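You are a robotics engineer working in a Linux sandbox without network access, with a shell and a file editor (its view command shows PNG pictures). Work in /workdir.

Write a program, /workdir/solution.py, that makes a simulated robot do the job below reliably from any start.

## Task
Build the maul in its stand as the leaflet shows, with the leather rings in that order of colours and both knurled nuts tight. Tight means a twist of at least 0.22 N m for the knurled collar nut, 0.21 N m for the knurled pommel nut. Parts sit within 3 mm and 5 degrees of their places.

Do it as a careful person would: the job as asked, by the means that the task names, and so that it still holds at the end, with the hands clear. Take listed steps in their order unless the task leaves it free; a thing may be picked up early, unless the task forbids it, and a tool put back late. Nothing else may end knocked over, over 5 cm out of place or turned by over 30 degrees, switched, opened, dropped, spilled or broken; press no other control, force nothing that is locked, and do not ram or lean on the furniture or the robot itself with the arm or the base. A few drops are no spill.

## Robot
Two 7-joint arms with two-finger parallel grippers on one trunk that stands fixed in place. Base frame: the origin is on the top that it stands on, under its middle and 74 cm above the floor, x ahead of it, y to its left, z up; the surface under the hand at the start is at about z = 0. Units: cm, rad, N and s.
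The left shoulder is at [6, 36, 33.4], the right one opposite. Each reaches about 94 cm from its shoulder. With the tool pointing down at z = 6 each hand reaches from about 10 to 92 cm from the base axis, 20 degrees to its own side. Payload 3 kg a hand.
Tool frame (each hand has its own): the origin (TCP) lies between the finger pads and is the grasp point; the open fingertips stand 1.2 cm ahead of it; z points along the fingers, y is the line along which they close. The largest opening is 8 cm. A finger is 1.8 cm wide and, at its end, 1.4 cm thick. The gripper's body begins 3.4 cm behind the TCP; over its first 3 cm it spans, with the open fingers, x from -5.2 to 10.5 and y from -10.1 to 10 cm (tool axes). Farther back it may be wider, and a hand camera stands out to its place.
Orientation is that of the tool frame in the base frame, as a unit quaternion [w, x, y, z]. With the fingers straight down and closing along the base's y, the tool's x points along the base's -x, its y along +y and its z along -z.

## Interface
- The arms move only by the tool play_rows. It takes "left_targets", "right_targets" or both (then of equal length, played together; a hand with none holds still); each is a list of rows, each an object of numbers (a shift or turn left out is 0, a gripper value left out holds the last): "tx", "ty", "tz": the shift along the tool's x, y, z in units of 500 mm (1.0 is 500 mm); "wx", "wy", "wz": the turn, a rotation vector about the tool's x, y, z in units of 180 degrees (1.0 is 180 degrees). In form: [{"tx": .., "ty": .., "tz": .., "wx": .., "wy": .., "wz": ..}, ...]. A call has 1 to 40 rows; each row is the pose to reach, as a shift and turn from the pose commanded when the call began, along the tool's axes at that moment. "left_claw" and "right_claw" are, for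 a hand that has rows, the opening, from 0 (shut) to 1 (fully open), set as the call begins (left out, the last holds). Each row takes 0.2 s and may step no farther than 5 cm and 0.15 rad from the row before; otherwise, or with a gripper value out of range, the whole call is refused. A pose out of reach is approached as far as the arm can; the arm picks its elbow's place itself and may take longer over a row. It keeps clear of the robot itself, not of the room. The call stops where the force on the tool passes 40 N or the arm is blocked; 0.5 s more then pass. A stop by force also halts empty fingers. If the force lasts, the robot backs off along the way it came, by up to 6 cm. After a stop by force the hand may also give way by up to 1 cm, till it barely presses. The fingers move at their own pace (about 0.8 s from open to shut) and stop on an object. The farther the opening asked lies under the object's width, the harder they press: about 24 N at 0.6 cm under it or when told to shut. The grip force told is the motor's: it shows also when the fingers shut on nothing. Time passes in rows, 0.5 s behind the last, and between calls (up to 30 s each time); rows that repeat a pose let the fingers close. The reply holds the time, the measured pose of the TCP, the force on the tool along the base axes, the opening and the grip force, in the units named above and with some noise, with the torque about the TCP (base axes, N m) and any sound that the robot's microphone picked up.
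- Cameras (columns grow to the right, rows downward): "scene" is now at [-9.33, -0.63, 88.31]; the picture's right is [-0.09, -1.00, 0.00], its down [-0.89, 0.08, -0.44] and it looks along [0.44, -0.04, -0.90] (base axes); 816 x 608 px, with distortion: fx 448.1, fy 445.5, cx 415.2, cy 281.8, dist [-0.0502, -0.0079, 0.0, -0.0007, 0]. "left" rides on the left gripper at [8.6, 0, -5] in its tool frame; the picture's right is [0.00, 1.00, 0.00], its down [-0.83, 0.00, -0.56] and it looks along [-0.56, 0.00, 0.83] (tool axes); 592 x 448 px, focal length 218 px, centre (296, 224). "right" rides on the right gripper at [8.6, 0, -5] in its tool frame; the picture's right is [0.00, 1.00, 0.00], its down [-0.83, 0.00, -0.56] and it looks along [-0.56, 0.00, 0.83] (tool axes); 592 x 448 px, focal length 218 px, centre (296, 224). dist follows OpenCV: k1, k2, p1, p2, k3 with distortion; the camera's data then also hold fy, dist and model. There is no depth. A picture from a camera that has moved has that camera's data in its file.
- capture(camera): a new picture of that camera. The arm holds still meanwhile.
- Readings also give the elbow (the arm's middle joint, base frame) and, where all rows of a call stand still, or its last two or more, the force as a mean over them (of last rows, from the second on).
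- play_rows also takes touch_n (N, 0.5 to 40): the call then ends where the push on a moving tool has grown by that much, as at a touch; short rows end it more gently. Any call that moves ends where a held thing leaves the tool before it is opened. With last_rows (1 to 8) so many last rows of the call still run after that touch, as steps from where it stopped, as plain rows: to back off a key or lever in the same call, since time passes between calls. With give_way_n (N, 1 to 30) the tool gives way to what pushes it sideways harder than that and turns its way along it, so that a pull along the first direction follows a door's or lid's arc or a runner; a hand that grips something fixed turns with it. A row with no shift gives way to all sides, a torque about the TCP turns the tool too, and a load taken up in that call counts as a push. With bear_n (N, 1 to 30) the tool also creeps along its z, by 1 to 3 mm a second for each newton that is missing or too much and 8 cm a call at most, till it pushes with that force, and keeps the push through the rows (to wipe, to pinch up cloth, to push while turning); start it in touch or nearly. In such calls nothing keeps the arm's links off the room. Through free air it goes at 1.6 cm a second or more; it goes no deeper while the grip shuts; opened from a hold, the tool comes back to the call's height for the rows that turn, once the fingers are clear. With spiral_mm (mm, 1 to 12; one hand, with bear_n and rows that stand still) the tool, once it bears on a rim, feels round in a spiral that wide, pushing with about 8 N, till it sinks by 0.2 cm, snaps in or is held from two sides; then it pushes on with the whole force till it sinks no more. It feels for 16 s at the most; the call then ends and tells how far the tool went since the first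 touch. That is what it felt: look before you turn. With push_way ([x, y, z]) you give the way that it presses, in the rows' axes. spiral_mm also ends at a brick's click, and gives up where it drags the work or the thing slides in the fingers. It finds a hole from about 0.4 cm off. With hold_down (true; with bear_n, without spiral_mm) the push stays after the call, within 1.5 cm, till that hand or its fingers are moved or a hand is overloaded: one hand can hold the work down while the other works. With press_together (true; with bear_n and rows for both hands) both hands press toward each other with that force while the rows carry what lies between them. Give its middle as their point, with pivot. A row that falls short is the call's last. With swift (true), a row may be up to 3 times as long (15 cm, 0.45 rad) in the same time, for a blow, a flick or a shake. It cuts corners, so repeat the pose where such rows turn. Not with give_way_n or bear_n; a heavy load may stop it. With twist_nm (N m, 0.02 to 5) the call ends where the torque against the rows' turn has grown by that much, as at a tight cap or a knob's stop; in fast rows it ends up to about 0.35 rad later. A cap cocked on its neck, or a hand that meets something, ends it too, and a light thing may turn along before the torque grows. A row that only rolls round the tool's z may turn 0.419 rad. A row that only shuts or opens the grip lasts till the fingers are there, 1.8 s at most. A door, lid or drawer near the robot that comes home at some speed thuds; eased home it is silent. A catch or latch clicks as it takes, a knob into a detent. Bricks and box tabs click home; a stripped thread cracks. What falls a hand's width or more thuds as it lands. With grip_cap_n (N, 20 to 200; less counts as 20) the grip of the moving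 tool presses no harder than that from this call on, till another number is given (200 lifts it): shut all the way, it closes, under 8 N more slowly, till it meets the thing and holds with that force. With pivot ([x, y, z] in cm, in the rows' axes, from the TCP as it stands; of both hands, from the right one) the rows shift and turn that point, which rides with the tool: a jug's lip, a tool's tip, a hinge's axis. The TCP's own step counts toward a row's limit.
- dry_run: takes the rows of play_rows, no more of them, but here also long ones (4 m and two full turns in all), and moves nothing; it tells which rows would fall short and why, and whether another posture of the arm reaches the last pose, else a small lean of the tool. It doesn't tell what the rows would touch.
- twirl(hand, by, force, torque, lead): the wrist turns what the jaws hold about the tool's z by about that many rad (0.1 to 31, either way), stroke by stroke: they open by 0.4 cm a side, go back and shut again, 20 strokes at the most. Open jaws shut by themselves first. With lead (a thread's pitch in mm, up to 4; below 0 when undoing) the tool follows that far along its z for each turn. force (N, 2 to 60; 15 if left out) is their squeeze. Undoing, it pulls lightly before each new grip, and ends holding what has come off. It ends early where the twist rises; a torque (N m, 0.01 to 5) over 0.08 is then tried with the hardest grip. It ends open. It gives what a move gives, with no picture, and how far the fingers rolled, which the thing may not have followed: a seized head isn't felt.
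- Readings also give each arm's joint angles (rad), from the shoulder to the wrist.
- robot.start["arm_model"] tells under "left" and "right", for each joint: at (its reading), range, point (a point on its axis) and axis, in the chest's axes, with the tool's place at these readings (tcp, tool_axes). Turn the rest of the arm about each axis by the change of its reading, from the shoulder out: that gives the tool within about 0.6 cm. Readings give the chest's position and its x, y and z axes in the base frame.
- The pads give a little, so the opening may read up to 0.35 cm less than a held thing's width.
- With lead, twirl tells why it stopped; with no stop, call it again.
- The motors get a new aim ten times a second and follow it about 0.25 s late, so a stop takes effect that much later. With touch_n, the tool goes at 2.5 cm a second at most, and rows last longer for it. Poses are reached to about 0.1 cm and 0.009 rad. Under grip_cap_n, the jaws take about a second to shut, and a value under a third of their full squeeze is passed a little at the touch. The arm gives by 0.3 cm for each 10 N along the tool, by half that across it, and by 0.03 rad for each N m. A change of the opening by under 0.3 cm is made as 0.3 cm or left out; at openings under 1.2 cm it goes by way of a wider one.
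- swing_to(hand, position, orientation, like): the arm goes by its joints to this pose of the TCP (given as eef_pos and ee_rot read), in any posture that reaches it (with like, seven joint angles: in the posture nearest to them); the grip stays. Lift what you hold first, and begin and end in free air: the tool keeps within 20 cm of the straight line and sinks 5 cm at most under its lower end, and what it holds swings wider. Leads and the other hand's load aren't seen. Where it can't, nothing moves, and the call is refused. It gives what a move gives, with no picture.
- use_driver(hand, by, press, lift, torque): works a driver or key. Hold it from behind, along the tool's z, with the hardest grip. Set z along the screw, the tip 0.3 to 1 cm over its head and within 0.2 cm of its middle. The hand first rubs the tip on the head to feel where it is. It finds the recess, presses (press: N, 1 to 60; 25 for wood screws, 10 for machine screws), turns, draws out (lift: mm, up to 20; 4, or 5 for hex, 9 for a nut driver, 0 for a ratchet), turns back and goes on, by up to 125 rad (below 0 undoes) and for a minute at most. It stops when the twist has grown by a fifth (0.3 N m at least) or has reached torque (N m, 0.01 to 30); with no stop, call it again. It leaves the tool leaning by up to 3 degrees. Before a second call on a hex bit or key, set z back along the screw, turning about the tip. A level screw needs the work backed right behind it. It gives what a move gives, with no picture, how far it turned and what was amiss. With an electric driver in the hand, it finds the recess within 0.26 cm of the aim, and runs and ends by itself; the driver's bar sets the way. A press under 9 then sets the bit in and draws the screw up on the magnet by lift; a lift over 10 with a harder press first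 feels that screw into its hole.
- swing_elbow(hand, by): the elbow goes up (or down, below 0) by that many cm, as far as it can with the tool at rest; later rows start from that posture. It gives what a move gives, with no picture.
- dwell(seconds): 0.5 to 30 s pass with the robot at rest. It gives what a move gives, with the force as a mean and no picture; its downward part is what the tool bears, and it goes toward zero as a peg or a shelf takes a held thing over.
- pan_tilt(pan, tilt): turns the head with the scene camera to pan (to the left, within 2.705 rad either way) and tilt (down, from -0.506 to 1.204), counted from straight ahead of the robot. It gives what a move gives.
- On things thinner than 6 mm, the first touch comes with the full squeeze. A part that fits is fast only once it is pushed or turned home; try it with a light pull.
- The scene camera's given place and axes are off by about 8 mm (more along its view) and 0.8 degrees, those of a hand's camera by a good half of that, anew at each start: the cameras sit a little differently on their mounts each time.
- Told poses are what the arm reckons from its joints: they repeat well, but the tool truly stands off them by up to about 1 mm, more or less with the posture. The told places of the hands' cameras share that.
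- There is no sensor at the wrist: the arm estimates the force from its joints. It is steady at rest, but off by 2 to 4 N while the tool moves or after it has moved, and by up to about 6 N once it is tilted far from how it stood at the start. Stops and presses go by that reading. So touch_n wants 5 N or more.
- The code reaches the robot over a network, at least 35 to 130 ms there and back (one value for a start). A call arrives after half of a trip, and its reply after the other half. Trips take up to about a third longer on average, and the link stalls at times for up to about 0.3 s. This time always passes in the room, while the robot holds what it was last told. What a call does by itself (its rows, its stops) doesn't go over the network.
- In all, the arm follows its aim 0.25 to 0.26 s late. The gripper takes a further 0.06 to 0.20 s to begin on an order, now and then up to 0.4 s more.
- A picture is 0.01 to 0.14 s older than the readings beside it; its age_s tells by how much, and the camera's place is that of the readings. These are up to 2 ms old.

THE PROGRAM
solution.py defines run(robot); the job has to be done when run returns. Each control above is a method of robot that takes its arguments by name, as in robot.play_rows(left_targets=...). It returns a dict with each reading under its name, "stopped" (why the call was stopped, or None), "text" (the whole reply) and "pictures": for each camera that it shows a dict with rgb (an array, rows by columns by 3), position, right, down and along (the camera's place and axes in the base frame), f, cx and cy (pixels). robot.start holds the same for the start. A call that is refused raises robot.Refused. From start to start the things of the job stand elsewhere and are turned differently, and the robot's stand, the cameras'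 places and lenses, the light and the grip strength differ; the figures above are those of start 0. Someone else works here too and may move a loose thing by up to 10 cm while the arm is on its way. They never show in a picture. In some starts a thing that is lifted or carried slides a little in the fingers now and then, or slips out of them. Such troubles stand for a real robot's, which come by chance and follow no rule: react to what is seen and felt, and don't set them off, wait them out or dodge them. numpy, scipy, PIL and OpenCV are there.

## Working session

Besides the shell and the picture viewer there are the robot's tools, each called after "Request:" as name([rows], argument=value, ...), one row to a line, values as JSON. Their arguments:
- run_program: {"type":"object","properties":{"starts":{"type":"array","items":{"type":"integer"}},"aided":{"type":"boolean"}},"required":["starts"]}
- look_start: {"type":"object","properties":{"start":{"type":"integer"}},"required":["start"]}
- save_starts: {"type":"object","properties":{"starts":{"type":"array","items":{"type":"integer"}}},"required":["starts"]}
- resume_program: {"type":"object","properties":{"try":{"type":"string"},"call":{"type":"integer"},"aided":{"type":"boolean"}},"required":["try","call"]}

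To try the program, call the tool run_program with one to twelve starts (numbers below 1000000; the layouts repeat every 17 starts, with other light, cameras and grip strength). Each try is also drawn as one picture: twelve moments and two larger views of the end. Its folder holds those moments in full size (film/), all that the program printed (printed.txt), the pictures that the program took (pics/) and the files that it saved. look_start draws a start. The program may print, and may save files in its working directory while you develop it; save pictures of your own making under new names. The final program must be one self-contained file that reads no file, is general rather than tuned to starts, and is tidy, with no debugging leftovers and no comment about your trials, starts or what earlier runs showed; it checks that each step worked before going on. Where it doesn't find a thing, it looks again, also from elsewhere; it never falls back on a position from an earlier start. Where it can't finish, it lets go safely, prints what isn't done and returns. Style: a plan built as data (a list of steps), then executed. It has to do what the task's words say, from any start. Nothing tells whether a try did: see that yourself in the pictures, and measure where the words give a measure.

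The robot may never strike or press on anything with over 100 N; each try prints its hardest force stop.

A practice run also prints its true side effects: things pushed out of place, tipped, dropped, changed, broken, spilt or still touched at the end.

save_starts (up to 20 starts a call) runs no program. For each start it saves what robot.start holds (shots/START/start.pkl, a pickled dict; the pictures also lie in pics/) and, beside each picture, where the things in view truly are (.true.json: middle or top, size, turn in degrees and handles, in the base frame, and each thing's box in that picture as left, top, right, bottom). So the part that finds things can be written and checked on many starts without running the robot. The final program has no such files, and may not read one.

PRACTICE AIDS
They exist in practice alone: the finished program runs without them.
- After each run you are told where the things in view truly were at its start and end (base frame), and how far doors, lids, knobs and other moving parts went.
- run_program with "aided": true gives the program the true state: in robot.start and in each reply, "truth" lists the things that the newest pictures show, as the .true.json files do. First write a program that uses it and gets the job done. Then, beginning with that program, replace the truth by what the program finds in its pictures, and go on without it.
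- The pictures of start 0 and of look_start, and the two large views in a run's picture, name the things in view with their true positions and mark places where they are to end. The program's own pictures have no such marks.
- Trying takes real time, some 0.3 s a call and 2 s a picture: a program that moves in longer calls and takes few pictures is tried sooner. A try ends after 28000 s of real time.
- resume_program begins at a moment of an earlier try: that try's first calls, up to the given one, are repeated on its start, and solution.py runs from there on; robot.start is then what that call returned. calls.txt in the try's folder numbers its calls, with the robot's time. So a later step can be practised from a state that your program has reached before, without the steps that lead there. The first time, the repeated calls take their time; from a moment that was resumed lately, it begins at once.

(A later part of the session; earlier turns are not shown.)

Request:
run_program(starts=[918,919,920,921,922,923,924,925,926,927,928,929])

```text
start 918: the program ran to its end; ended at 1301 s after 686 calls; force stops 0; side effects: none; picture: runs/085_start918/film.png
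truly, at the start (base frame, cm): maul core middle [30.3, 16.9, 10.2], turned 70.0 degrees; wide brass washer middle [44.1, -8.5, 0.4], turned 63.0 degrees; nylon head middle [38.2, 22.6, 3.0], turned -61.0 degrees; black leather ring middle [14.9, -12.7, 0.5], turned 159.0 degrees; cream leather ring middle [24.5, 0.2, 0.5], turned 126.0 degrees; brown leather ring middle [26.0, 10.8, 0.5], turned 7.0 degrees; brown leather ring middle [19.3, -28.4, 0.5], turned 69.0 degrees; red leather ring middle [23.0, -15.9, 0.5], turned 45.0 degrees; brown leather ring middle [44.2, -22.1, 0.5], turned 121.0 degrees; brown leather ring middle [52.0, -22.7, 0.5], turned 121.0 degrees; cream leather ring middle [31.1, -23.6, 0.5], turned -59.0 degrees; black leather ring middle [42.9, -33.8, 0.5], turned -157.0 degrees; butt plate middle [17.6, 13.6, 0.4], turned 105.0 degrees; knurled collar nut middle [35.1, -7.6, 0.8], turned 37.0 degrees; knurled pommel nut middle [43.4, 10.4, 1.1], turned 75.0 degrees; maul leaflet middle [60.4, 4.5, 13.3], turned -90.0 degrees
truly, at the end (base frame, cm): nylon head middle [36.0, 4.5, 6.0], turned -14.0 degrees; black leather ring middle [36.0, 4.5, 11.1], turned -155.0 degrees; cream leather ring middle [36.0, 4.5, 18.1], turned 159.0 degrees; brown leather ring middle [36.0, 4.5, 17.1], turned 100.0 degrees; brown leather ring middle [36.0, 4.5, 13.1], turned 27.0 degrees; red leather ring middle [36.0, 4.5, 15.1], turned 93.0 degrees; brown leather ring middle [36.0, 4.5, 16.1], turned 136.0 degrees; brown leather ring middle [36.0, 4.5, 14.1], turned 4.0 degrees; cream leather ring middle [36.0, 4.5, 12.1], turned -5.0 degrees; black leather ring middle [36.0, 4.5, 19.1], turned 176.0 degrees; butt plate middle [36.0, 4.5, 20.0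], turned 123.0 degrees; knurled collar nut middle [36.0, 4.5, 9.8], turned -39.0 degrees; knurled pommel nut middle [36.0, 4.5, 21.5], turned 125.0 degrees
The maul is built.

start 919: the program ran to its end; ended at 1202 s after 631 calls; force stops 0; side effects: none; picture: runs/085_start919/film.png
truly, at the start (base frame, cm): maul core middle [59.9, 31.3, 10.2], turned -16.0 degrees; wide brass washer middle [42.9, 25.7, 0.4], turned 9.0 degrees; nylon head middle [14.1, 20.8, 3.0], turned 160.0 degrees; black leather ring middle [26.9, 2.3, 0.5], turned 98.0 degrees; cream leather ring middle [27.4, 31.3, 0.5], turned -12.0 degrees; brown leather ring middle [31.0, -24.6, 0.5], turned 38.0 degrees; brown leather ring middle [26.9, -13.1, 0.5], turned 7.0 degrees; red leather ring middle [9.8, -21.8, 0.5], turned 72.0 degrees; brown leather ring middle [44.0, 0.8, 0.5], turned -72.0 degrees; brown leather ring middle [36.7, -7.0, 0.5], turned 100.0 degrees; cream leather ring middle [16.4, 7.3, 0.5], turned 80.0 degrees; black leather ring middle [41.2, -23.3, 0.5], turned 101.0 degrees; butt plate middle [28.0, 15.9, 0.4], turned 44.0 degrees; knurled collar nut middle [29.4, 24.6, 0.8], turned 118.0 degrees; knurled pommel nut middle [34.8, 16.3, 1.1], turned -174.0 degrees; maul leaflet middle [61.0, -0.6, 13.3], turned -92.0 degrees
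truly, at the end (base frame, cm): maul core middle [36.0, 4.5, 11.4], turned -90.0 degrees; nylon head middle [36.0, 4.5, 6.0], turned -75.0 degrees; black leather ring middle [36.0, 4.5, 19.1], turned 144.0 degrees; cream leather ring middle [36.0, 4.5, 12.1], turned -53.0 degrees; brown leather ring middle [36.0, 4.5, 17.1], turned 25.0 degrees; brown leather ring middle [36.0, 4.5, 16.1], turned -8.0 degrees; red leather ring middle [36.0, 4.5, 15.1], turned 16.0 degrees; brown leather ring middle [36.0, 4.5, 13.1], turned 7.0 degrees; brown leather ring middle [36.0, 4.5, 14.1], turned 133.0 degrees; cream leather ring middle [36.0, 4.5, 18.1], turned 37.0 degrees; black leather ring middle [36.0, 4.6, 11.1], turned -6.0 degrees; butt plate middle [36.0, 4.5, 19.9], turned 15.0 degrees; knurled collar nut middle [36.0, 4.5, 9.8], turned 78.0 degrees; knurled pommel nut middle [36.0, 4.5, 21.4], turned 150.0 degrees
The maul is built.

start 920: the program ran to its end; ended at 1299 s after 689 calls; force stops 0; side effects: none; picture: runs/085_start920/film.png
truly, at the start (base frame, cm): maul core middle [26.7, 39.9, 10.2], turned -15.0 degrees; wide brass washer middle [25.5, -0.1, 0.4], turned -118.0 degrees; nylon head middle [30.5, 21.6, 3.0], turned -114.0 degrees; black leather ring middle [40.4, 25.9, 0.5], turned 13.0 degrees; cream leather ring middle [29.1, -17.4, 0.5], turned -88.0 degrees; brown leather ring middle [12.0, -13.7, 0.5], turned 45.0 degrees; brown leather ring middle [17.6, -3.2, 0.5], turned -153.0 degrees; red leather ring middle [40.4, 0.4, 0.5], turned 32.0 degrees; brown leather ring middle [43.1, -15.3, 0.5], turned 157.0 degrees; brown leather ring middle [39.5, 13.1, 0.5], turned -128.0 degrees; cream leather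 ring middle [22.4, 7.1, 0.5], turned 166.0 degrees; black leather ring middle [29.1, -29.6, 0.5], turned 63.0 degrees; butt plate middle [34.1, 42.2, 0.4], turned -151.0 degrees; knurled collar nut middle [16.3, 23.3, 0.8], turned 23.0 degrees; knurled pommel nut middle [20.7, 16.3, 1.1], turned 161.0 degrees; maul leaflet middle [54.5, 11.5, 13.3], turned -89.0 degrees
truly, at the end (base frame, cm): wide brass washer middle [31.0, 9.5, 2.6], turned -92.0 degrees; nylon head middle [31.0, 9.5, 6.0], turned 16.0 degrees; black leather ring middle [31.0, 9.6, 11.1], turned 106.0 degrees; cream leather ring middle [31.0, 9.5, 12.1], turned -73.0 degrees; brown leather ring middle [31.0, 9.5, 13.1], turned 58.0 degrees; brown leather ring middle [31.0, 9.5, 17.1], turned -107.0 degrees; red leather ring middle [31.0, 9.5, 15.1], turned 125.0 degrees; brown leather ring middle [31.0, 9.5, 16.1], turned -170.0 degrees; brown leather ring middle [31.0, 9.5, 14.1], turned 164.0 degrees; cream leather ring middle [31.0, 9.5, 18.1], turned -88.0 degrees; butt plate middle [31.0, 9.5, 19.9], turned -60.0 degrees; knurled collar nut middle [31.0, 9.5, 9.8], turned 14.0 degrees; knurled pommel nut middle [31.0, 9.5, 21.4], turned -133.0 degrees
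The maul is built.

start 921: the program ran to its end; ended at 1217 s after 645 calls; force stops 0; side effects: none; picture: runs/085_start921/film.png
truly, at the start (base frame, cm): maul core middle [48.0, 28.2, 10.2], turned -66.0 degrees; wide brass washer middle [43.1, 8.9, 0.4], turned -110.0 degrees; nylon head middle [16.0, 22.0, 3.0], turned -4.0 degrees; black leather ring middle [43.3, -4.4, 0.5], turned 80.0 degrees; cream leather ring middle [27.8, -10.2, 0.5], turned -105.0 degrees; brown leather ring middle [43.2, -21.6, 0.5], turned 3.0 degrees; brown leather ring middle [31.1, -33.7, 0.5], turned 71.0 degrees; red leather ring middle [12.2, -8.8, 0.5], turned 14.0 degrees; brown leather ring middle [24.9, -3.8, 0.5], turned 69.0 degrees; brown leather ring middle [15.6, 4.4, 0.5], turned -171.0 degrees; cream leather ring middle [28.1, 5.1, 0.5], turned 71.0 degrees; black leather ring middle [42.3, 2.7, 0.5], turned 180.0 degrees; butt plate middle [19.2, 10.7, 0.4], turned -65.0 degrees; knurled collar nut middle [32.9, 16.0, 0.8], turned 140.0 degrees; knurled pommel nut middle [37.3, 22.5, 1.1], turned 149.0 degrees; maul leaflet middle [59.4, -2.8, 13.3], turned -93.0 degrees
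truly, at the end (base frame, cm): maul core middle [36.0, 4.5, 11.4], turned -149.0 degrees; nylon head middle [36.0, 4.5, 6.0], turned 45.0 degrees; black leather ring middle [36.0, 4.5, 19.1], turned -173.0 degrees; cream leather ring middle [36.0, 4.6, 12.1], turned -117.0 degrees; brown leather ring middle [36.0, 4.5, 16.1], turned -85.0 degrees; brown leather ring middle [36.0, 4.5, 14.1], turned 78.0 degrees; red leather ring middle [36.0, 4.5, 15.1], turned 48.0 degrees; brown leather ring middle [36.0, 4.5, 17.1], turned -36.0 degrees; brown leather ring middle [36.0, 4.5, 13.1], turned -166.0 degrees; cream leather ring middle [36.0, 4.5, 18.1], turned 58.0 degrees; black leather ring middle [36.0, 4.5, 11.1], turned -124.0 degrees; butt plate middle [36.0, 4.5, 20.0], turned 22.0 degrees; knurled collar nut middle [36.0, 4.5, 9.8], turned 109.0 degrees; knurled pommel nut middle [36.0, 4.5, 21.5], turned 106.0 degrees
The maul is built.

start 922: the program ran to its end; ended at 1229 s after 633 calls; force stops 0; side effects: none; picture: runs/085_start922/film.png
truly, at the start (base frame, cm): maul core middle [37.3, 19.5, 10.2], turned -43.0 degrees; wide brass washer middle [27.7, -14.3, 0.4], turned -155.0 degrees; nylon head middle [24.0, 28.8, 3.0], turned -92.0 degrees; black leather ring middle [42.9, 0.8, 0.5], turned 95.0 degrees; cream leather ring middle [17.6, -16.7, 0.5], turned -14.0 degrees; brown leather ring middle [36.1, -10.3, 0.5], turned -82.0 degrees; brown leather ring middle [37.0, -3.5, 0.5], turned 8.0 degrees; red leather ring middle [24.6, 0.2, 0.5], turned -109.0 degrees; brown leather ring middle [34.6, -20.5, 0.5], turned 169.0 degrees; brown leather ring middle [36.3, -33.2, 0.5], turned -179.0 degrees; cream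 leather ring middle [45.0, -9.0, 0.5], turned 24.0 degrees; black leather ring middle [40.3, -27.8, 0.5], turned 176.0 degrees; butt plate middle [45.5, 29.2, 0.4], turned 20.0 degrees; knurled collar nut middle [23.3, 13.5, 0.8], turned -74.0 degrees; knurled pommel nut middle [39.4, 30.4, 1.1], turned -118.0 degrees; maul leaflet middle [59.0, -5.0, 13.3], turned -89.0 degrees
truly, at the end (base frame, cm): maul core middle [36.0, 4.5, 11.4], turned 91.0 degrees; nylon head middle [36.0, 4.6, 6.0], turned -86.0 degrees; black leather ring middle [36.0, 4.5, 11.1], turned 8.0 degrees; cream leather ring middle [36.0, 4.5, 12.1], turned 47.0 degrees; brown leather ring middle [36.0, 4.5, 16.1], turned -108.0 degrees; brown leather ring middle [36.0, 4.5, 17.1], turned 133.0 degrees; red leather ring middle [36.0, 4.5, 15.1], turned 163.0 degrees; brown leather ring middle [36.0, 4.5, 13.1], turned 168.0 degrees; brown leather ring middle [36.0, 4.5, 14.1], turned 138.0 degrees; cream leather ring middle [36.0, 4.5, 18.1], turned 117.0 degrees; black leather ring middle [36.0, 4.5, 19.1], turned 74.0 degrees; butt plate middle [35.9, 4.5, 19.9], turned -37.0 degrees; knurled collar nut middle [36.0, 4.5, 9.8], turned -147.0 degrees; knurled pommel nut middle [36.0, 4.5, 21.4], turned -125.0 degrees
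The maul is built.

start 923: the program ran to its end; ended at 1221 s after 622 calls; force stops 0; side effects: none; picture: runs/085_start923/film.png
truly, at the start (base frame, cm): maul core middle [32.1, 26.7, 10.2], turned -22.0 degrees; wide brass washer middle [41.1, 31.3, 0.4], turned 178.0 degrees; nylon head middle [36.9, 16.3, 3.0], turned -54.0 degrees; black leather ring middle [25.7, -32.3, 0.5], turned -27.0 degrees; cream leather ring middle [23.1, 0.3, 0.5], turned -66.0 degrees; brown leather ring middle [28.5, -23.4, 0.5], turned -74.0 degrees; brown leather ring middle [39.7, -19.5, 0.5], turned 178.0 degrees; red leather ring middle [47.4, -31.0, 0.5], turned 44.0 degrees; brown leather ring middle [15.2, -8.0, 0.5], turned 152.0 degrees; brown leather ring middle [29.2, 17.6, 0.5], turned -50.0 degrees; cream leather ring middle [38.7, -12.4, 0.5], turned -123.0 degrees; black leather ring middle [45.4, -1.0, 0.5], turned -141.0 degrees; butt plate middle [26.6, -10.2, 0.4], turned -128.0 degrees; knurled collar nut middle [38.9, 23.9, 0.8], turned 103.0 degrees; knurled pommel nut middle [43.0, 6.3, 1.1], turned -91.0 degrees; maul leaflet middle [61.2, 1.0, 13.3], turned -88.0 degrees
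truly, at the end (base frame, cm): maul core middle [36.0, 4.5, 11.4], turned -89.0 degrees; nylon head middle [36.0, 4.5, 6.0], turned -60.0 degrees; black leather ring middle [36.0, 4.5, 11.1], turned -43.0 degrees; cream leather ring middle [36.0, 4.5, 12.1], turned -35.0 degrees; brown leather ring middle [36.0, 4.5, 16.1], turned -56.0 degrees; brown leather ring middle [36.0, 4.5, 14.1], turned -179.0 degrees; red leather ring middle [36.0, 4.5, 15.1], turned 31.0 degrees; brown leather ring middle [36.0, 4.5, 13.1], turned -167.0 degrees; brown leather ring middle [36.0, 4.5, 17.1], turned -46.0 degrees; cream leather ring middle [36.0, 4.5, 18.1], turned -91.0 degrees; black leather ring middle [36.0, 4.5, 19.1], turned -64.0 degrees; butt plate middle [36.0, 4.5, 20.0], turned -125.0 degrees; knurled collar nut middle [36.0, 4.5, 9.8], turned 145.0 degrees; knurled pommel nut middle [36.0, 4.5, 21.4], turned 117.0 degrees
The maul is built.

start 924: the program ran to its end; ended at 1251 s after 669 calls; force stops 0; side effects: none; picture: runs/085_start924/film.png
truly, at the start (base frame, cm): maul core middle [23.0, 22.8, 10.2], turned -40.0 degrees; wide brass washer middle [45.6, 26.1, 0.4], turned 154.0 degrees; nylon head middle [32.8, 20.1, 3.0], turned 11.0 degrees; black leather ring middle [35.2, -18.9, 0.5], turned 141.0 degrees; cream leather ring middle [57.5, -22.1, 0.5], turned -121.0 degrees; brown leather ring middle [46.4, 3.8, 0.5], turned -151.0 degrees; brown leather ring middle [26.3, 7.0, 0.5], turned 178.0 degrees; red leather ring middle [40.1, 14.4, 0.5], turned -32.0 degrees; brown leather ring middle [18.0, 8.1, 0.5], turned -177.0 degrees; brown leather ring middle [27.6, -5.9, 0.5], turned 92.0 degrees; cream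 leather ring middle [27.7, 1.0, 0.5], turned 81.0 degrees; black leather ring middle [40.3, -9.7, 0.5], turned -67.0 degrees; butt plate middle [46.7, 13.9, 0.4], turned -46.0 degrees; knurled collar nut middle [24.9, -15.6, 0.8], turned -125.0 degrees; knurled pommel nut middle [22.0, 15.5, 1.1], turned 79.0 degrees; maul leaflet middle [61.5, 5.7, 13.3], turned -91.0 degrees
truly, at the end (base frame, cm): maul core middle [36.0, 4.5, 11.4], turned -29.0 degrees; nylon head middle [36.0, 4.5, 6.0], turned -29.0 degrees; black leather ring middle [36.0, 4.5, 19.1], turned 159.0 degrees; cream leather ring middle [36.0, 4.5, 12.1], turned -74.0 degrees; brown leather ring middle [36.0, 4.5, 13.1], turned 167.0 degrees; brown leather ring middle [36.0, 4.5, 14.1], turned -60.0 degrees; red leather ring middle [36.0, 4.5, 15.1], turned -58.0 degrees; brown leather ring middle [36.0, 4.5, 16.1], turned -116.0 degrees; brown leather ring middle [36.0, 4.5, 17.1], turned 94.0 degrees; cream leather ring middle [36.0, 4.5, 18.1], turned 8.0 degrees; black leather ring middle [36.0, 4.5, 11.1], turned -49.0 degrees; butt plate middle [36.0, 4.5, 20.0], turned -134.0 degrees; knurled collar nut middle [36.0, 4.5, 9.8], turned -175.0 degrees; knurled pommel nut middle [36.0, 4.5, 21.5], turned 51.0 degrees
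the brown leather ring is not where it was seen; trying again
The maul is built.

start 925: the program ran to its end; ended at 1274 s after 650 calls; force stops 0; side effects: none; picture: runs/085_start925/film.png
truly, at the start (base frame, cm): maul core middle [38.1, 32.3, 10.2], turned -179.0 degrees; wide brass washer middle [43.7, 3.0, 0.4], turned -160.0 degrees; nylon head middle [31.9, 23.4, 3.0], turned 40.0 degrees; black leather ring middle [23.6, 13.4, 0.5], turned 14.0 degrees; cream leather ring middle [19.2, 21.5, 0.5], turned 10.0 degrees; brown leather ring middle [56.8, -28.5, 0.5], turned -153.0 degrees; brown leather ring middle [35.0, -6.6, 0.5], turned -113.0 degrees; red leather ring middle [26.5, 5.8, 0.5], turned -19.0 degrees; brown leather ring middle [26.4, -4.4, 0.5], turned -171.0 degrees; brown leather ring middle [43.2, -8.6, 0.5], turned -16.0 degrees; cream leather ring middle [23.1, -18.8, 0.5], turned -20.0 degrees; black leather ring middle [36.9, -21.7, 0.5], turned -62.0 degrees; butt plate middle [43.9, 39.0, 0.4], turned -118.0 degrees; knurled collar nut middle [43.7, 25.6, 0.8], turned -91.0 degrees; knurled pommel nut middle [46.9, 32.4, 1.1], turned -121.0 degrees; maul leaflet middle [59.5, 7.1, 13.3], turned -91.0 degrees
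truly, at the end (base frame, cm): nylon head middle [36.0, 4.5, 6.0], turned 30.0 degrees; black leather ring middle [36.0, 4.5, 19.1], turned -13.0 degrees; cream leather ring middle [36.0, 4.5, 18.1], turned 13.0 degrees; brown leather ring middle [36.0, 4.5, 13.1], turned -81.0 degrees; brown leather ring middle [36.0, 4.5, 17.1], turned -82.0 degrees; red leather ring middle [36.0, 4.5, 15.1], turned 46.0 degrees; brown leather ring middle [36.0, 4.5, 14.1], turned 85.0 degrees; brown leather ring middle [35.9, 4.5, 16.1], turned 107.0 degrees; cream leather ring middle [36.0, 4.5, 12.1], turned 9.0 degrees; black leather ring middle [36.0, 4.6, 11.1], turned -122.0 degrees; butt plate middle [36.0, 4.5, 20.0], turned -162.0 degrees; knurled collar nut middle [36.0, 4.5, 9.8], turned -15.0 degrees; knurled pommel nut middle [36.0, 4.5, 21.5], turned -174.0 degrees
the cream leather ring has slid in the fingers; trying again
The maul is built.

start 926: the program ran to its end; ended at 1227 s after 623 calls; force stops 0; side effects: none; picture: runs/085_start926/film.png
truly, at the start (base frame, cm): maul core middle [45.2, 13.8, 10.2], turned 28.0 degrees; wide brass washer middle [19.1, 2.8, 0.4], turned 34.0 degrees; nylon head middle [35.4, 44.3, 3.0], turned 147.0 degrees; black leather ring middle [43.5, 3.7, 0.5], turned -161.0 degrees; cream leather ring middle [27.0, 11.3, 0.5], turned -168.0 degrees; brown leather ring middle [32.6, -15.4, 0.5], turned -40.0 degrees; brown leather ring middle [30.2, 4.5, 0.5], turned 15.0 degrees; red leather ring middle [30.8, -27.0, 0.5], turned 11.0 degrees; brown leather ring middle [28.8, -8.6, 0.5], turned 136.0 degrees; brown leather ring middle [53.9, -25.1, 0.5], turned 58.0 degrees; cream leather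 ring middle [41.7, -16.4, 0.5], turned -81.0 degrees; black leather ring middle [40.5, -6.9, 0.5], turned -122.0 degrees; butt plate middle [19.6, 23.4, 0.4], turned 148.0 degrees; knurled collar nut middle [42.9, 21.7, 0.8], turned 12.0 degrees; knurled pommel nut middle [16.0, 12.2, 1.1], turned -154.0 degrees; maul leaflet middle [60.4, 9.7, 13.3], turned -89.0 degrees
truly, at the end (base frame, cm): maul core middle [36.0, 9.5, 11.4], turned -149.0 degrees; nylon head middle [36.0, 9.5, 6.0], turned 43.0 degrees; black leather ring middle [36.0, 9.5, 19.1], turned -70.0 degrees; cream leather ring middle [36.0, 9.5, 18.1], turned -164.0 degrees; brown leather ring middle [36.0, 9.5, 14.1], turned 9.0 degrees; brown leather ring middle [36.0, 9.5, 16.1], turned 108.0 degrees; red leather ring middle [36.0, 9.5, 15.1], turned 89.0 degrees; brown leather ring middle [36.0, 9.5, 17.1], turned 127.0 degrees; brown leather ring middle [36.0, 9.5, 13.1], turned 109.0 degrees; cream leather ring middle [36.0, 9.5, 12.1], turned -20.0 degrees; black leather ring middle [36.0, 9.5, 11.1], turned -71.0 degrees; butt plate middle [36.0, 9.5, 19.9], turned 135.0 degrees; knurled collar nut middle [36.0, 9.5, 9.8], turned -15.0 degrees; knurled pommel nut middle [36.0, 9.5, 21.4], turned -177.0 degrees
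The maul is built.

start 927: the program ran to its end; ended at 1442 s after 726 calls; force stops 0; side effects: none; picture: runs/085_start927/film.png
truly, at the start (base frame, cm): maul core middle [34.9, 22.8, 10.2], turned 114.0 degrees; wide brass washer middle [17.7, 24.8, 0.4], turned -93.0 degrees; nylon head middle [22.5, 38.4, 3.0], turned -94.0 degrees; black leather ring middle [30.2, 15.8, 0.5], turned 97.0 degrees; cream leather ring middle [13.5, -13.6, 0.5], turned 42.0 degrees; brown leather ring middle [20.3, -15.7, 0.5], turned -29.0 degrees; brown leather ring middle [26.3, -23.5, 0.5], turned 67.0 degrees; red leather ring middle [14.2, 8.8, 0.5], turned 50.0 degrees; brown leather ring middle [-1.1, -16.6, 0.5], turned 7.0 degrees; brown leather ring middle [36.0, -12.6, 0.5], turned 82.0 degrees; cream leather ring middle [17.2, 0.8, 0.5], turned 111.0 degrees; black leather ring middle [28.6, -6.8, 0.5], turned -80.0 degrees; butt plate middle [39.5, 32.3, 0.4], turned 141.0 degrees; knurled collar nut middle [26.3, 25.2, 0.8], turned -86.0 degrees; knurled pommel nut middle [24.3, 20.0, 1.1], turned 78.0 degrees; maul leaflet middle [50.4, 4.5, 13.3], turned -90.0 degrees
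truly, at the end (base frame, cm): nylon head middle [26.0, 4.5, 6.0], turned -15.0 degrees; black leather ring middle [26.0, 4.5, 19.1], turned 85.0 degrees; cream leather ring middle [26.0, 4.5, 18.1], turned 74.0 degrees; brown leather ring middle [26.0, 4.5, 16.1], turned -7.0 degrees; brown leather ring middle [26.0, 4.5, 14.1], turned 73.0 degrees; red leather ring middle [26.0, 4.5, 15.1], turned 9.0 degrees; brown leather ring middle [26.0, 4.5, 13.1], turned 163.0 degrees; brown leather ring middle [26.0, 4.5, 17.1], turned -6.0 degrees; cream leather ring middle [26.0, 4.5, 12.1], turned 117.0 degrees; black leather ring middle [26.0, 4.5, 11.1], turned -57.0 degrees; butt plate middle [26.0, 4.5, 20.0], turned 157.0 degrees; knurled collar nut middle [26.0, 4.5, 9.8], turned -43.0 degrees; knurled pommel nut middle [26.0, 4.5, 21.4], turned 92.0 degrees
the nylon head has slipped out of the fingers; trying again
the collar nut has slipped out of the fingers; trying again
the cream leather ring is not where it was seen; trying again
the way to the black leather ring is not clear; trying again
The maul is built.

start 928: the program ran to its end; ended at 1326 s after 682 calls; force stops 0; side effects: none; picture: runs/085_start928/film.png
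truly, at the start (base frame, cm): maul core middle [43.9, 28.8, 10.2], turned 56.0 degrees; wide brass washer middle [34.9, -13.8, 0.4], turned -29.0 degrees; nylon head middle [13.8, 25.7, 3.0], turned -164.0 degrees; black leather ring middle [11.7, -7.1, 0.5], turned 30.0 degrees; cream leather ring middle [34.2, 12.7, 0.5], turned -151.0 degrees; brown leather ring middle [22.9, -1.0, 0.5], turned -46.0 degrees; brown leather ring middle [45.2, 2.1, 0.5], turned -146.0 degrees; red leather ring middle [46.8, -32.2, 0.5], turned 86.0 degrees; brown leather ring middle [38.8, -20.7, 0.5], turned -13.0 degrees; brown leather ring middle [25.5, -30.2, 0.5], turned -27.0 degrees; cream leather ring middle [32.8, -34.9, 0.5], turned -156.0 degrees; black leather ring middle [38.2, -6.3, 0.5], turned 139.0 degrees; butt plate middle [19.2, 15.3, 0.4], turned -31.0 degrees; knurled collar nut middle [33.9, 18.9, 0.8], turned -15.0 degrees; knurled pommel nut middle [27.1, 8.4, 1.1], turned -103.0 degrees; maul leaflet middle [60.6, -1.0, 13.3], turned -93.0 degrees
truly, at the end (base frame, cm): maul core middle [36.0, 4.5, 11.4], turned 89.0 degrees; nylon head middle [36.0, 4.4, 6.0], turned 149.0 degrees; black leather ring middle [36.0, 4.5, 11.1], turned 0.0 degrees; cream leather ring middle [36.0, 4.5, 18.1], turned -136.0 degrees; brown leather ring middle [36.0, 4.5, 13.1], turned -150.0 degrees; brown leather ring middle [36.0, 4.5, 17.1], turned -86.0 degrees; red leather ring middle [36.0, 4.5, 15.1], turned 74.0 degrees; brown leather ring middle [36.0, 4.5, 16.1], turned 31.0 degrees; brown leather ring middle [36.0, 4.5, 14.1], turned -44.0 degrees; cream leather ring middle [36.0, 4.5, 12.1], turned -67.0 degrees; black leather ring middle [36.0, 4.5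, 19.1], turned 168.0 degrees; butt plate middle [36.0, 4.5, 20.0], turned -32.0 degrees; knurled collar nut middle [36.0, 4.5, 9.8], turned -42.0 degrees; knurled pommel nut middle [36.0, 4.5, 21.5], turned -47.0 degrees
The maul is built.

start 929: the program ran to its end; ended at 1414 s after 725 calls; force stops 0; side effects: none; picture: runs/085_start929/film.png
truly, at the start (base frame, cm): maul core middle [30.7, 21.3, 10.2], turned -36.0 degrees; wide brass washer middle [44.7, 37.9, 0.4], turned 90.0 degrees; nylon head middle [45.1, 24.7, 3.0], turned 16.0 degrees; black leather ring middle [27.4, -8.9, 0.5], turned -93.0 degrees; cream leather ring middle [17.7, 27.6, 0.5], turned -14.0 degrees; brown leather ring middle [36.8, -15.9, 0.5], turned 160.0 degrees; brown leather ring middle [13.2, -5.0, 0.5], turned -31.0 degrees; red leather ring middle [24.6, 9.8, 0.5], turned 42.0 degrees; brown leather ring middle [36.7, 18.9, 0.5], turned -90.0 degrees; brown leather ring middle [15.6, -19.8, 0.5], turned 10.0 degrees; cream leather ring middle [33.1, -3.1, 0.5], turned -14.0 degrees; black leather ring middle [43.7, -7.9, 0.5], turned -6.0 degrees; butt plate middle [38.0, 36.9, 0.4], turned -33.0 degrees; knurled collar nut middle [44.3, 13.6, 0.8], turned 31.0 degrees; knurled pommel nut middle [21.2, -4.0, 1.1], turned -138.0 degrees; maul leaflet middle [60.5, 16.2, 13.3], turned -90.0 degrees
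truly, at the end (base frame, cm): nylon head middle [36.0, 9.4, 6.0], turned 122.0 degrees; black leather ring middle [36.0, 9.5, 19.1], turned -84.0 degrees; cream leather ring middle [36.0, 9.5, 12.1], turned -102.0 degrees; brown leather ring middle [36.0, 9.5, 16.1], turned 179.0 degrees; brown leather ring middle [36.0, 9.5, 13.1], turned 42.0 degrees; red leather ring middle [36.0, 9.5, 15.1], turned 149.0 degrees; brown leather ring middle [36.0, 9.5, 17.1], turned 18.0 degrees; brown leather ring middle [36.0, 9.5, 14.1], turned 73.0 degrees; cream leather ring middle [36.0, 9.5, 18.1], turned 4.0 degrees; black leather ring middle [36.0, 9.5, 11.1], turned -75.0 degrees; butt plate middle [36.0, 9.5, 19.9], turned -90.0 degrees; knurled collar nut middle [36.0, 9.5, 9.8], turned -101.0 degrees; knurled pommel nut middle [36.0, 9.5, 21.4], turned -126.0 degrees
the nylon head is not where it was seen; trying again
The maul is built.
```

View /workdir/runs/085_start920/film.png

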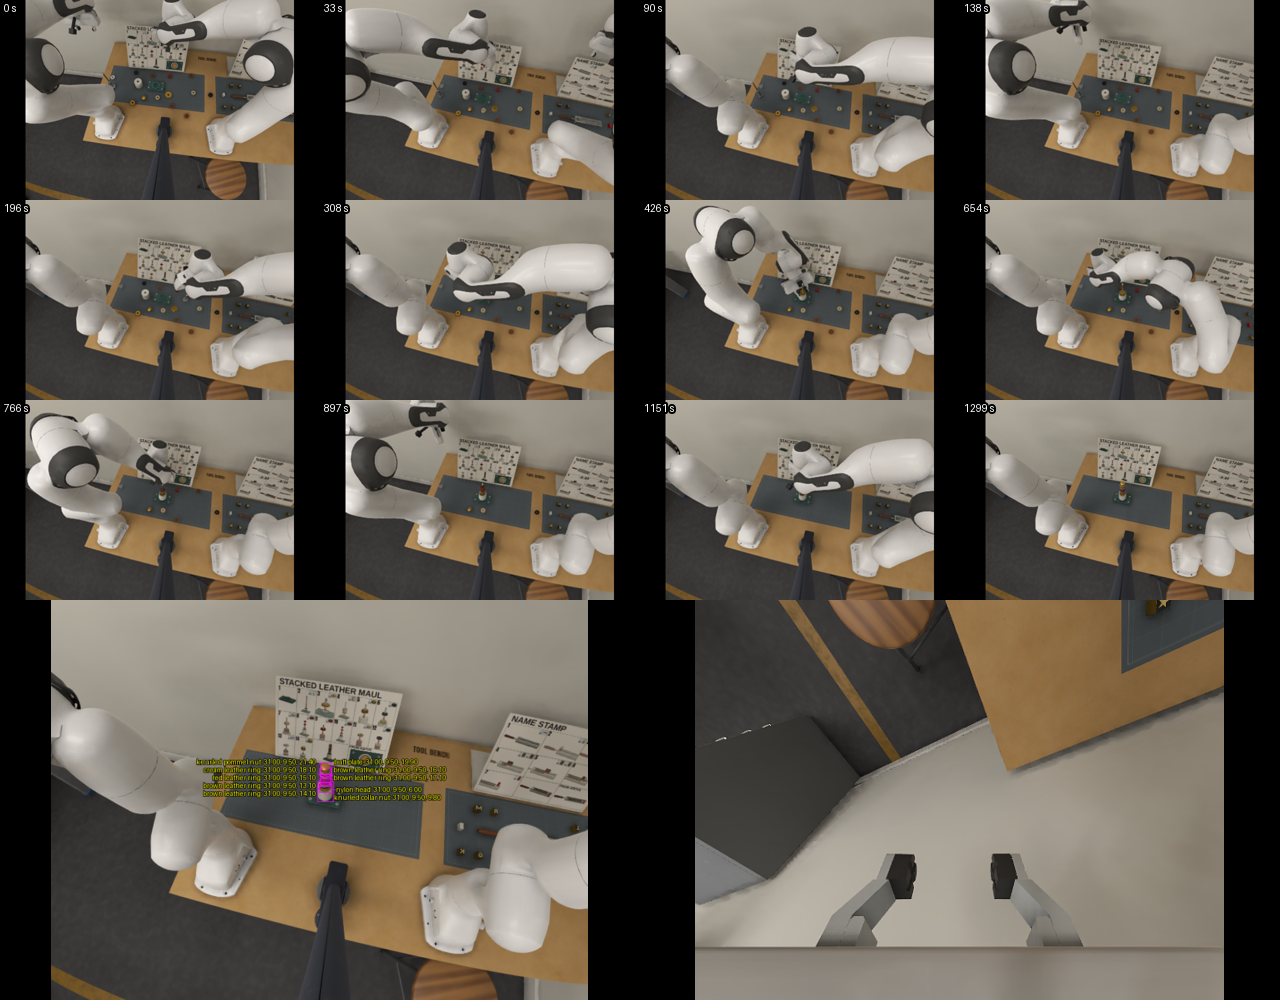

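View /workdir/runs/085_start927/film.png

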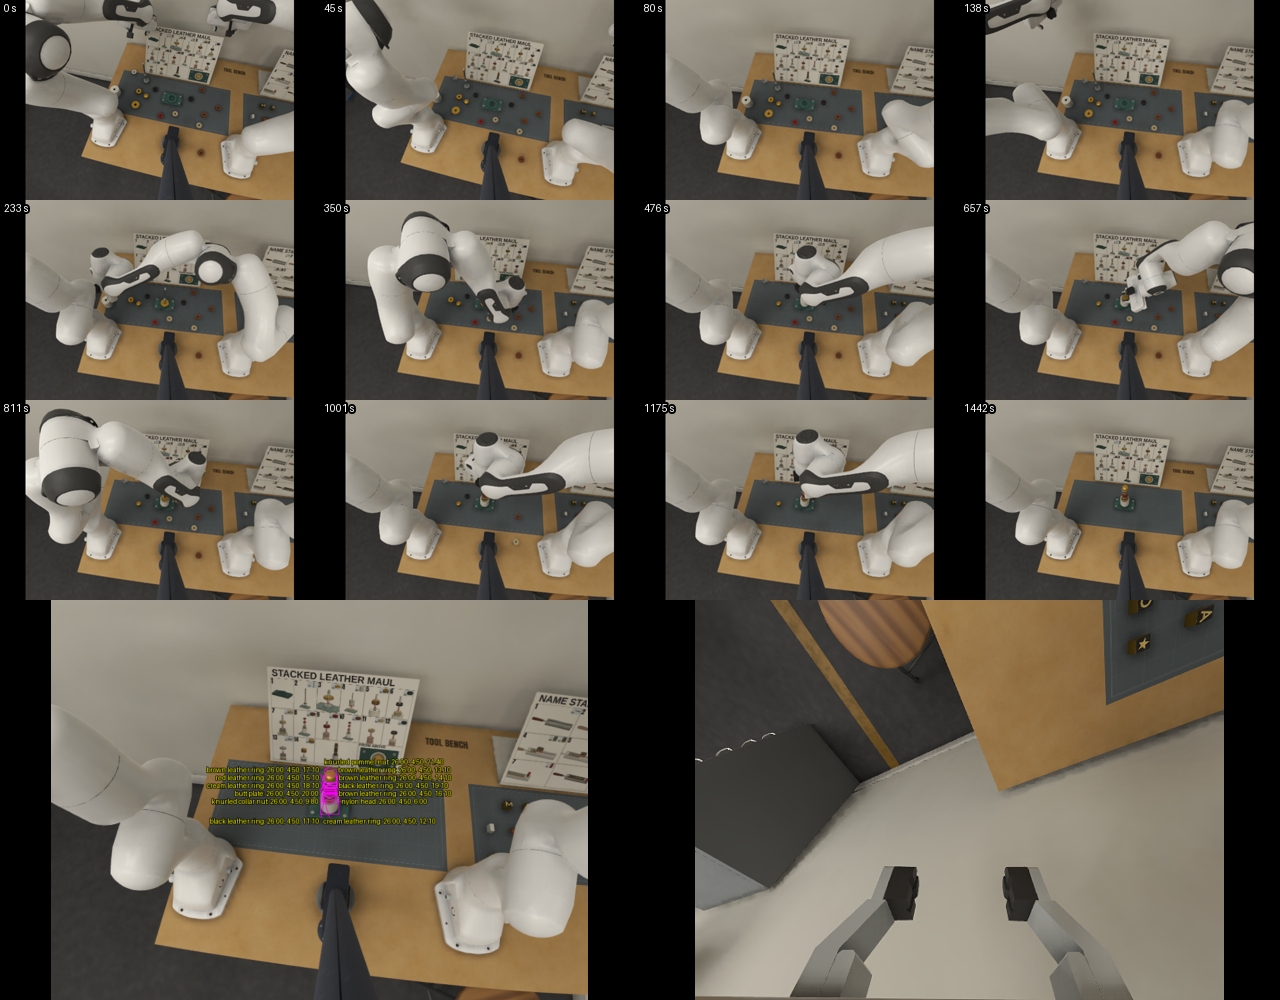

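```bash
cd /workdir && ls runs/085_start920 && tail -30 runs/085_start920/calls.txt | cut -c1-260; cat runs/085_start920/printed.txt | cut -c1-200 | head; cmp solution.py solution_085.py && echo same
```

```text
calls.txt
film
film.png
pics
printed.txt
solution.py
660 1091.4 s swing_to
661 1091.5 s dry_run
662 1092.5 s play_rows
663 1093.4 s play_rows
664 1093.5 s capture
665 1094.9 s play_rows
666 1150.7 s twirl
667 1151.7 s play_rows
668 1152.8 s play_rows
669 1152.9 s capture
670 1154.5 s play_rows
671 1218.7 s twirl
672 1219.6 s play_rows
673 1220.8 s play_rows
674 1220.9 s capture
675 1222.5 s play_rows
676 1271.1 s twirl
677 1272.1 s play_rows
678 1273.2 s play_rows
679 1273.3 s capture
680 1274.9 s play_rows
681 1287.8 s twirl
682 1288.7 s play_rows
683 1289.9 s play_rows
684 1290.0 s capture
685 1291.0 s play_rows
686 1293.2 s swing_to
687 1295.2 s swing_to
688 1297.1 s swing_to
689 1299.2 s swing_to
The maul is built.
same
```

```bash
cd /workdir && grep -n "twist\|tight\|not felt" solution.py | cut -c1-170 | head -40; for s in 918 919 920 921 922 923 924 925 926 927 928 929; do ls runs/085_start$s/pics | grep png | tail -1; done
```

```text
62:    twist: float = 0.0    # N m that count as tight
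110:    Step("tighten_from_the_side", COLLAR, 9.0, twist=0.22, pitch=0.175),
122:    Step("tighten_from_above", POMMEL, 20.4, twist=0.21, pitch=0.125),
733:            twist = rotvec(axes @ (turns[:, 7] @ self.tool_ref).transpose(0, 2, 1))
734:            error = np.concatenate([(pos - tcp) / 40, twist], 1)
1025:        tightest = np.minimum(room, body - self.SELF_MARGIN)
1026:        merit = (np.minimum(tightest, 1.5) + 0.4 * np.minimum(tightest, 4.0) + 4 * np.minimum(slack, 0.35)
1494:    def stand_upright(self, target, twist=0.0):
1495:        """Bring the held part's foot to a target, with the part plumb and twisted about its axis."""
1497:        turn = rot(twist * UP) @ righting(axes[:, 2])
1678:            print(f"The {step.part.name} is wrung with the hardest grip, but a twist of {step.twist} N m was not felt.")
1739:    def tighten_from_the_side(self, step):
1764:            """Grip at one angle, turn clockwise and open; the twist that the nut held at the end of the turn."""
1769:                turn_to(start + turn, twist_nm=0.9)
1772:            twist = loaded - arm.moment[2]
1776:            return twist
1782:            if left < 5.5 or any(stroke(0, (left - 3) / strokes) > step.twist + 0.1 for _ in range(strokes)):
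1786:        self.judge_nut(step, list(islice((twist for twist in wrung if twist > step.twist + 0.05), 3)))
1788:    def tighten_from_above(self, step):
1789:        """Twirl a cap nut down its thread until the wrist has twice felt more than the twist asked for."""
1804:                                 torque=step.twist + 0.06, lead=10 * step.pitch)
1809:            firm += "twist" in (reply["stopped"] or "")
742_left.png
685_right.png
742_right.png
699_right.png
686_right.png
676_right.png
725_right.png
706_left.png
676_right.png
781_right.png
738_right.png
780_left.png
```

```bash
cd /workdir && sed -n 1,110p solution.py
```

```text
"""Builds the stacked leather maul in its stand. Lengths are in cm, angles in rad."""

from dataclasses import dataclass, replace
from itertools import dropwhile, islice, product

import cv2
import numpy as np
from scipy.ndimage import maximum_filter
from scipy.optimize import least_squares
from scipy.sparse.csgraph import dijkstra
from scipy.spatial.transform import Rotation

# ---------------------------------------------------------------- the parts and the plan


@dataclass(frozen=True)
class Part:
    name: str
    colour: tuple
    profile: tuple  # (radius, height) pairs from the foot upward
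    hole: float     # radius of its bore
    grip: float     # height of the grasp point over the foot

    @property
    def radius(self):
        return max(radius for radius, _ in self.profile)

    @property
    def height(self):
        return self.profile[-1][1]

    @property
    def bulk(self):
        """Radius and height of its body; of the core, that is its foot."""
        return (FOOT_ACROSS / 2, 1.0) if self is CORE else (self.radius, self.height)

    @property
    def falls(self):
        """The angles at which it is sought when it may have toppled, or have fallen against something."""
        if self is CORE:
            return [np.pi / 2 + 0.068]
        return [0.35, 0.7, 1.05, np.pi / 2] + [np.pi] * (self in (COLLAR, POMMEL))

    @property
    def play(self):
        """The angle by which it can cock on the rod."""
        bore, length = 2 * self.hole, self.height - 0.2
        return np.arccos(2 * CORE.profile[-1][0] / np.hypot(bore, length)) - np.arctan2(length, bore)

    @property
    def opening(self):
        """An opening of the fingers that clears it."""
        return max(2 * self.radius + 1.4, 3.5)


@dataclass(frozen=True)
class Step:
    action: str
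    part: Part = None
    seat: float = 0.0     # height at which the part's foot is to end
    guided: bool = False  # the part is too heavy, and its way too long, to let it slide down the rod
    twist: float = 0.0    # N m that count as tight
    pitch: float = 0.0

    @property
    def adds_part(self):
        return self.action in ("insert", "thread")

    @property
    def top(self):
        """How high the stack on the rod reaches after it."""
        return self.seat + self.part.bulk[1]

    def __str__(self):
        return self.action.replace("_", " ") + (f" ({self.part.name})" if self.part else "")


def leather_ring(shade, *colour):
    return Part(shade + " leather ring", colour, ((1.6, 0), (1.6, 1.0)), 0.43, 1.35)


# A tone is lightness, red over green and green over blue, as log ratios to the bench's mat.
# A colour is a pair of tones: plain, and with the light glancing off it.
MAT = (0, 0, 0), (0.05, 0, 0)
PAPER = (0.8, 0.10, 0.09), (1.2, 0.10, 0.09)
BRASS = (0.25, 0.33, 0.98), (0.85, 0.22, 0.80)
WOOD_TONE = 0.38, 0.30, 0.45
USUAL_LIGHT = 4.2, -0.05, 0.02  # the mat's own tone in a picture with no colour cast

CORE = Part("core", ((0.4, 0.08, 0.07), (1.05, 0.06, 0.05)),
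            ((0.55, 1.0), (0.55, 8.6), (0.385, 8.6), (0.385, 20.4)), 0.0, 18.8)
WASHER = Part("brass washer", BRASS, ((2.4, 0), (2.4, 0.8)), 0.62, 1.35)
HEAD = Part("nylon head", ((0.75, 0.10, 0.10), (1.1, 0.08, 0.07)), ((2.6, 0), (2.6, 6.0)), 0.62, 5.2)
COLLAR = Part("collar nut", BRASS, ((1.88, 0), (1.88, 1.05), (1.65, 1.6)), 0.62, 1.35)
BLACK = leather_ring("black", (-0.66, 0.11, 0.09), (-0.25, 0.08, 0.04))
CREAM = leather_ring("cream", (0.55, 0.17, 0.28), (0.72, 0.15, 0.22))
BROWN = leather_ring("brown", (-0.23, 0.55, 0.46), (0.08, 0.39, 0.22))
RED = leather_ring("red", (-0.32, 1.04, 0.13), (0.06, 0.66, 0.05))
BUTT = Part("butt plate", ((0.7, 0.08, 0.05), (1.05, 0.07, 0.03)), ((1.7, 0), (1.7, 0.8)), 0.43, 1.35)
POMMEL = Part("pommel nut", BRASS,
              ((1.4, 0), (1.4, 1.6), (1.35, 1.77), (1.21, 1.91), (1.01, 2.02), (0.3, 2.2)), 0.43, 1.5)

PLAN = [
    Step("look_around"),
    Step("make_room"),
    Step("insert", CORE, 1.2),
    Step("thread", WASHER, 2.2, guided=True),
    Step("thread", HEAD, 3.0, guided=True),
    Step("thread", COLLAR, 10.05, guided=True),
    Step("tighten_from_the_side", COLLAR, 9.0, twist=0.22, pitch=0.175),
```

```bash
cd /workdir && sed -n 1660,1858p solution.py
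```

```text
        if chosen:
            self.arm = chosen[0]
            self.arm.grip(step.part.opening)
            return chosen[1]
        return None

    def measure_gap(self, step):
        """How high a nut stands over its seat, as seen from the nearest pose on the way out."""
        self.arm.reach(*self.way_out[-1])
        height = find_gap(self.arm.look(), step.part, at(self.arm.axis, step.seat))
        if height is None:
            raise Retry(f"the {step.part.name} is not seen on the rod")
        return height

    def judge_nut(self, step, firm):
        if self.measure_gap(step) > 0.25:
            raise Retry(f"the {step.part.name} has not come down to its seat")
        if not firm:
            print(f"The {step.part.name} is wrung with the hardest grip, but a twist of {step.twist} N m was not felt.")
        self.back_out()

    # The steps

    def look_around(self, step):
        self.bench.prepare()

    def make_room(self, step):
        """Move aside the parts that lie too close to the stand."""
        for _ in self.bench.wanted:
            thing = next(filter(self.bench.will_be_hemmed_in, self.bench.loose), None)
            if thing is None:
                return
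            self.pick(thing)
            self.put_down()

    def insert(self, step):
        """Stand the core's hexagonal foot in the socket; it is let go only once the hand has sunk that far."""
        def misfit(axes):
            return wrap(bearing(axes[:, 0]) - np.pi / 2, np.pi / 3)

        self.fetch(step.part)
        arm = self.arm
        self.bench.note_maul(0)
        self.bring(step, (11, 6, step.seat), np.arange(6) * np.pi / 3 - misfit(tool_axes(0) @ arm.load.axes))
        socket = find_axis(self.inspect_hold(), stand_outline(), arm.axis)
        for nudge in 0.09 * SEARCH:
            above = at(socket[:2] + nudge, SOCKET_TOP + 0.9)
            self.stand_upright(above, -misfit(arm.load_pose[1]))
            self.inspect_hold()
            height = self.lower(above, step.seat - 0.3, 6)
            if height < step.seat + 0.35:
                return self.release(step)
            arm.reach(arm.aim[0] + 1.2 * UP)
            if height > SOCKET_TOP + 0.25:
                raise Retry("the core has slid in the fingers")
            self.inspect_hold()
        raise Retry("the core's foot does not enter the socket")

    def thread(self, step):
        """Pass a part over the tip of the rod, take it down and let it go."""
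        part = step.part
        hover = ROD_TIP + 1.0 + (part.grip + 5) * part.radius / (8.6 - part.radius)
        lowest = max(step.seat - 0.2, ROD_TIP - 2.3 - part.grip)
        self.fetch(part)
        guided = self.bring(step, (hover, ROD_TIP, lowest), YAWS)
        arm = self.arm
        for nudge in 0.15 * SEARCH:
            view, (foot, axes) = self.inspect_hold(), arm.load_pose
            if axes[2, 2] < np.cos(0.12) or gap(foot, arm.pos) > 0.6:
                raise Retry(f"the {part.name} has slid in the fingers")
            tip = find_axis(view, tip_outline(view.eye - arm.axis, ROD_TIP), arm.axis)
            height = self.lower(at(tip[:2] + nudge, ROD_TIP + 0.6), lowest, 5)
            if lowest + 0.8 < height < ROD_TIP - 0.6:
                height = self.sink(lowest, 10)
            if height < min(lowest + 0.8, ROD_TIP - 0.28):
                return self.release(step, guided)
            arm.reach(*self.way_out[0])
        raise Retry(f"the {part.name} does not go over the rod")

    def tighten_from_the_side(self, step):
        """Run a nut with the rod through it down in long strokes, then wring it in short ones until it holds."""
        part, lead = step.part, step.pitch / (2 * np.pi)

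        def pose(arm, yaw, turn=0.0, out=0.0, rise=0.0):
            return at(arm.axis - out * heading(yaw), step.seat + 1.7 + rise - turn * lead), tool_axes(yaw - turn, 0.96)

        for span in (2.4, 1.6, 1.0):
            number = self.close_in_on_nut(step, lambda arm: [
                [pose(arm, yaw, 0, out, 3.5) for out in (9, 4.5, 0)]
                + [pose(arm, yaw, turn) for turn in np.linspace(0, span, 9)] for yaw in YAWS])
            if number is not None:
                break
        else:
            raise Retry(f"no hand can get at the {part.name} on the rod")
        arm, yaw = self.arm, YAWS[number]
        self.way_out = [arm.aim, pose(arm, yaw, rise=3.5)]

        def turn_to(goal, **options):
            now = wrap(yaw - bearing(arm.aim[1][:, 1]) + np.pi / 2 - span / 2) + span / 2
            if abs(goal - now) > 0.01:
                turns = np.linspace(now, goal, int(abs(goal - now) / 0.14) + 2)
                arm.follow([pose(arm, yaw, turn) for turn in [*turns[1:], goal]], **options)

        def stroke(start, turn):
            """Grip at one angle, turn clockwise and open; the twist that the nut held at the end of the turn."""
            turn_to(start)
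            arm.grip(0)
            gripped = self.holds(part, 0.2)
            if gripped:
                turn_to(start + turn, twist_nm=0.9)
            loaded = arm.moment[2]
            arm.grip(part.opening)
            twist = loaded - arm.moment[2]
            turn_to(0)
            if not gripped:
                raise Retry(f"the fingers missed the {part.name}")
            return twist

        for _ in range(5):
            left = self.measure_gap(step) / lead
            arm.reach(*pose(arm, yaw), pace=1.5)
            strokes = int(np.ceil((left - 3) / span))
            if left < 5.5 or any(stroke(0, (left - 3) / strokes) > step.twist + 0.1 for _ in range(strokes)):
                break
        # The fingers bite best on the rising flank of a knurl, so the short strokes begin at staggered angles.
        wrung = (stroke(count % 4 * 0.13, 0.35) for count in range(60))
        self.judge_nut(step, list(islice((twist for twist in wrung if twist > step.twist + 0.05), 3)))

    def tighten_from_above(self, step):
        """Twirl a cap nut down its thread until the wrist has twice felt more than the twist asked for."""
        part, lead, firm = step.part, step.pitch / (2 * np.pi), 0
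        number = self.close_in_on_nut(step, lambda arm: [
            [(at(arm.axis, step.seat + 5), tool_axes(yaw))]
            + [(at(arm.axis, step.seat + part.grip), tool_axes(yaw - turn)) for turn in np.linspace(0, 2.4, 5)]
            for yaw in YAWS])
        if number is None:
            raise Retry(f"no hand can get at the {part.name} on the rod")
        arm = self.arm
        self.way_out = [arm.aim]
        for _ in range(9):
            height = max(self.measure_gap(step), 0)
            arm.reach(at(arm.axis, step.seat + height + part.grip), pace=1.5)
            try:
                reply = arm.send("twirl", hand=arm.name, by=min(height / lead + 3, 15), force=60,
                                 torque=step.twist + 0.06, lead=10 * step.pitch)
            finally:
                arm.aim = arm.pos, tool_axes(bearing(-arm.axes[:, 0]))
                self.way_out = [(at(arm.axis, step.seat + 5), arm.aim[1])]
            arm.grip(part.opening)
            firm += "twist" in (reply["stopped"] or "")
            if firm == 2:
                break
        self.judge_nut(step, firm)

    # Running the plan

    def recover(self):
        """Get back to free air with empty fingers."""
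        self.back_out()
        if self.arm and self.arm.load:
            if self.holds(self.gripped.part):
                self.put_down()
            else:
                self.arm.load = None
                self.bench.survey([])

    def carry_out(self, step):
        """Try a step until it has worked; false if it keeps failing."""
        for _ in range(16):
            try:
                self.recover()
                if self.offered is not step or not self.is_done(step):
                    getattr(self, step.action)(step)
            except Retry as trouble:
                print(f"{trouble}; trying again")
                continue
            if step.adds_part:
                self.bench.wanted.remove(step.part)
                self.bench.upset.discard(step.part)
            return True
        return False

    def finish(self):
        """Put down whatever is still held and take both hands away."""
        for _ in range(3):
            try:
                self.recover()
                for arm in self.bench.arms:
                    self.bench.park(arm)
                return
            except Retry as trouble:
                print(f"{trouble}; trying again")


def run(robot):
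    job = Job(robot)
    undone = list(dropwhile(job.carry_out, PLAN))
    job.finish()
    print("Not done: " + ", ".join(map(str, undone)) if undone else "The maul is built.")
```

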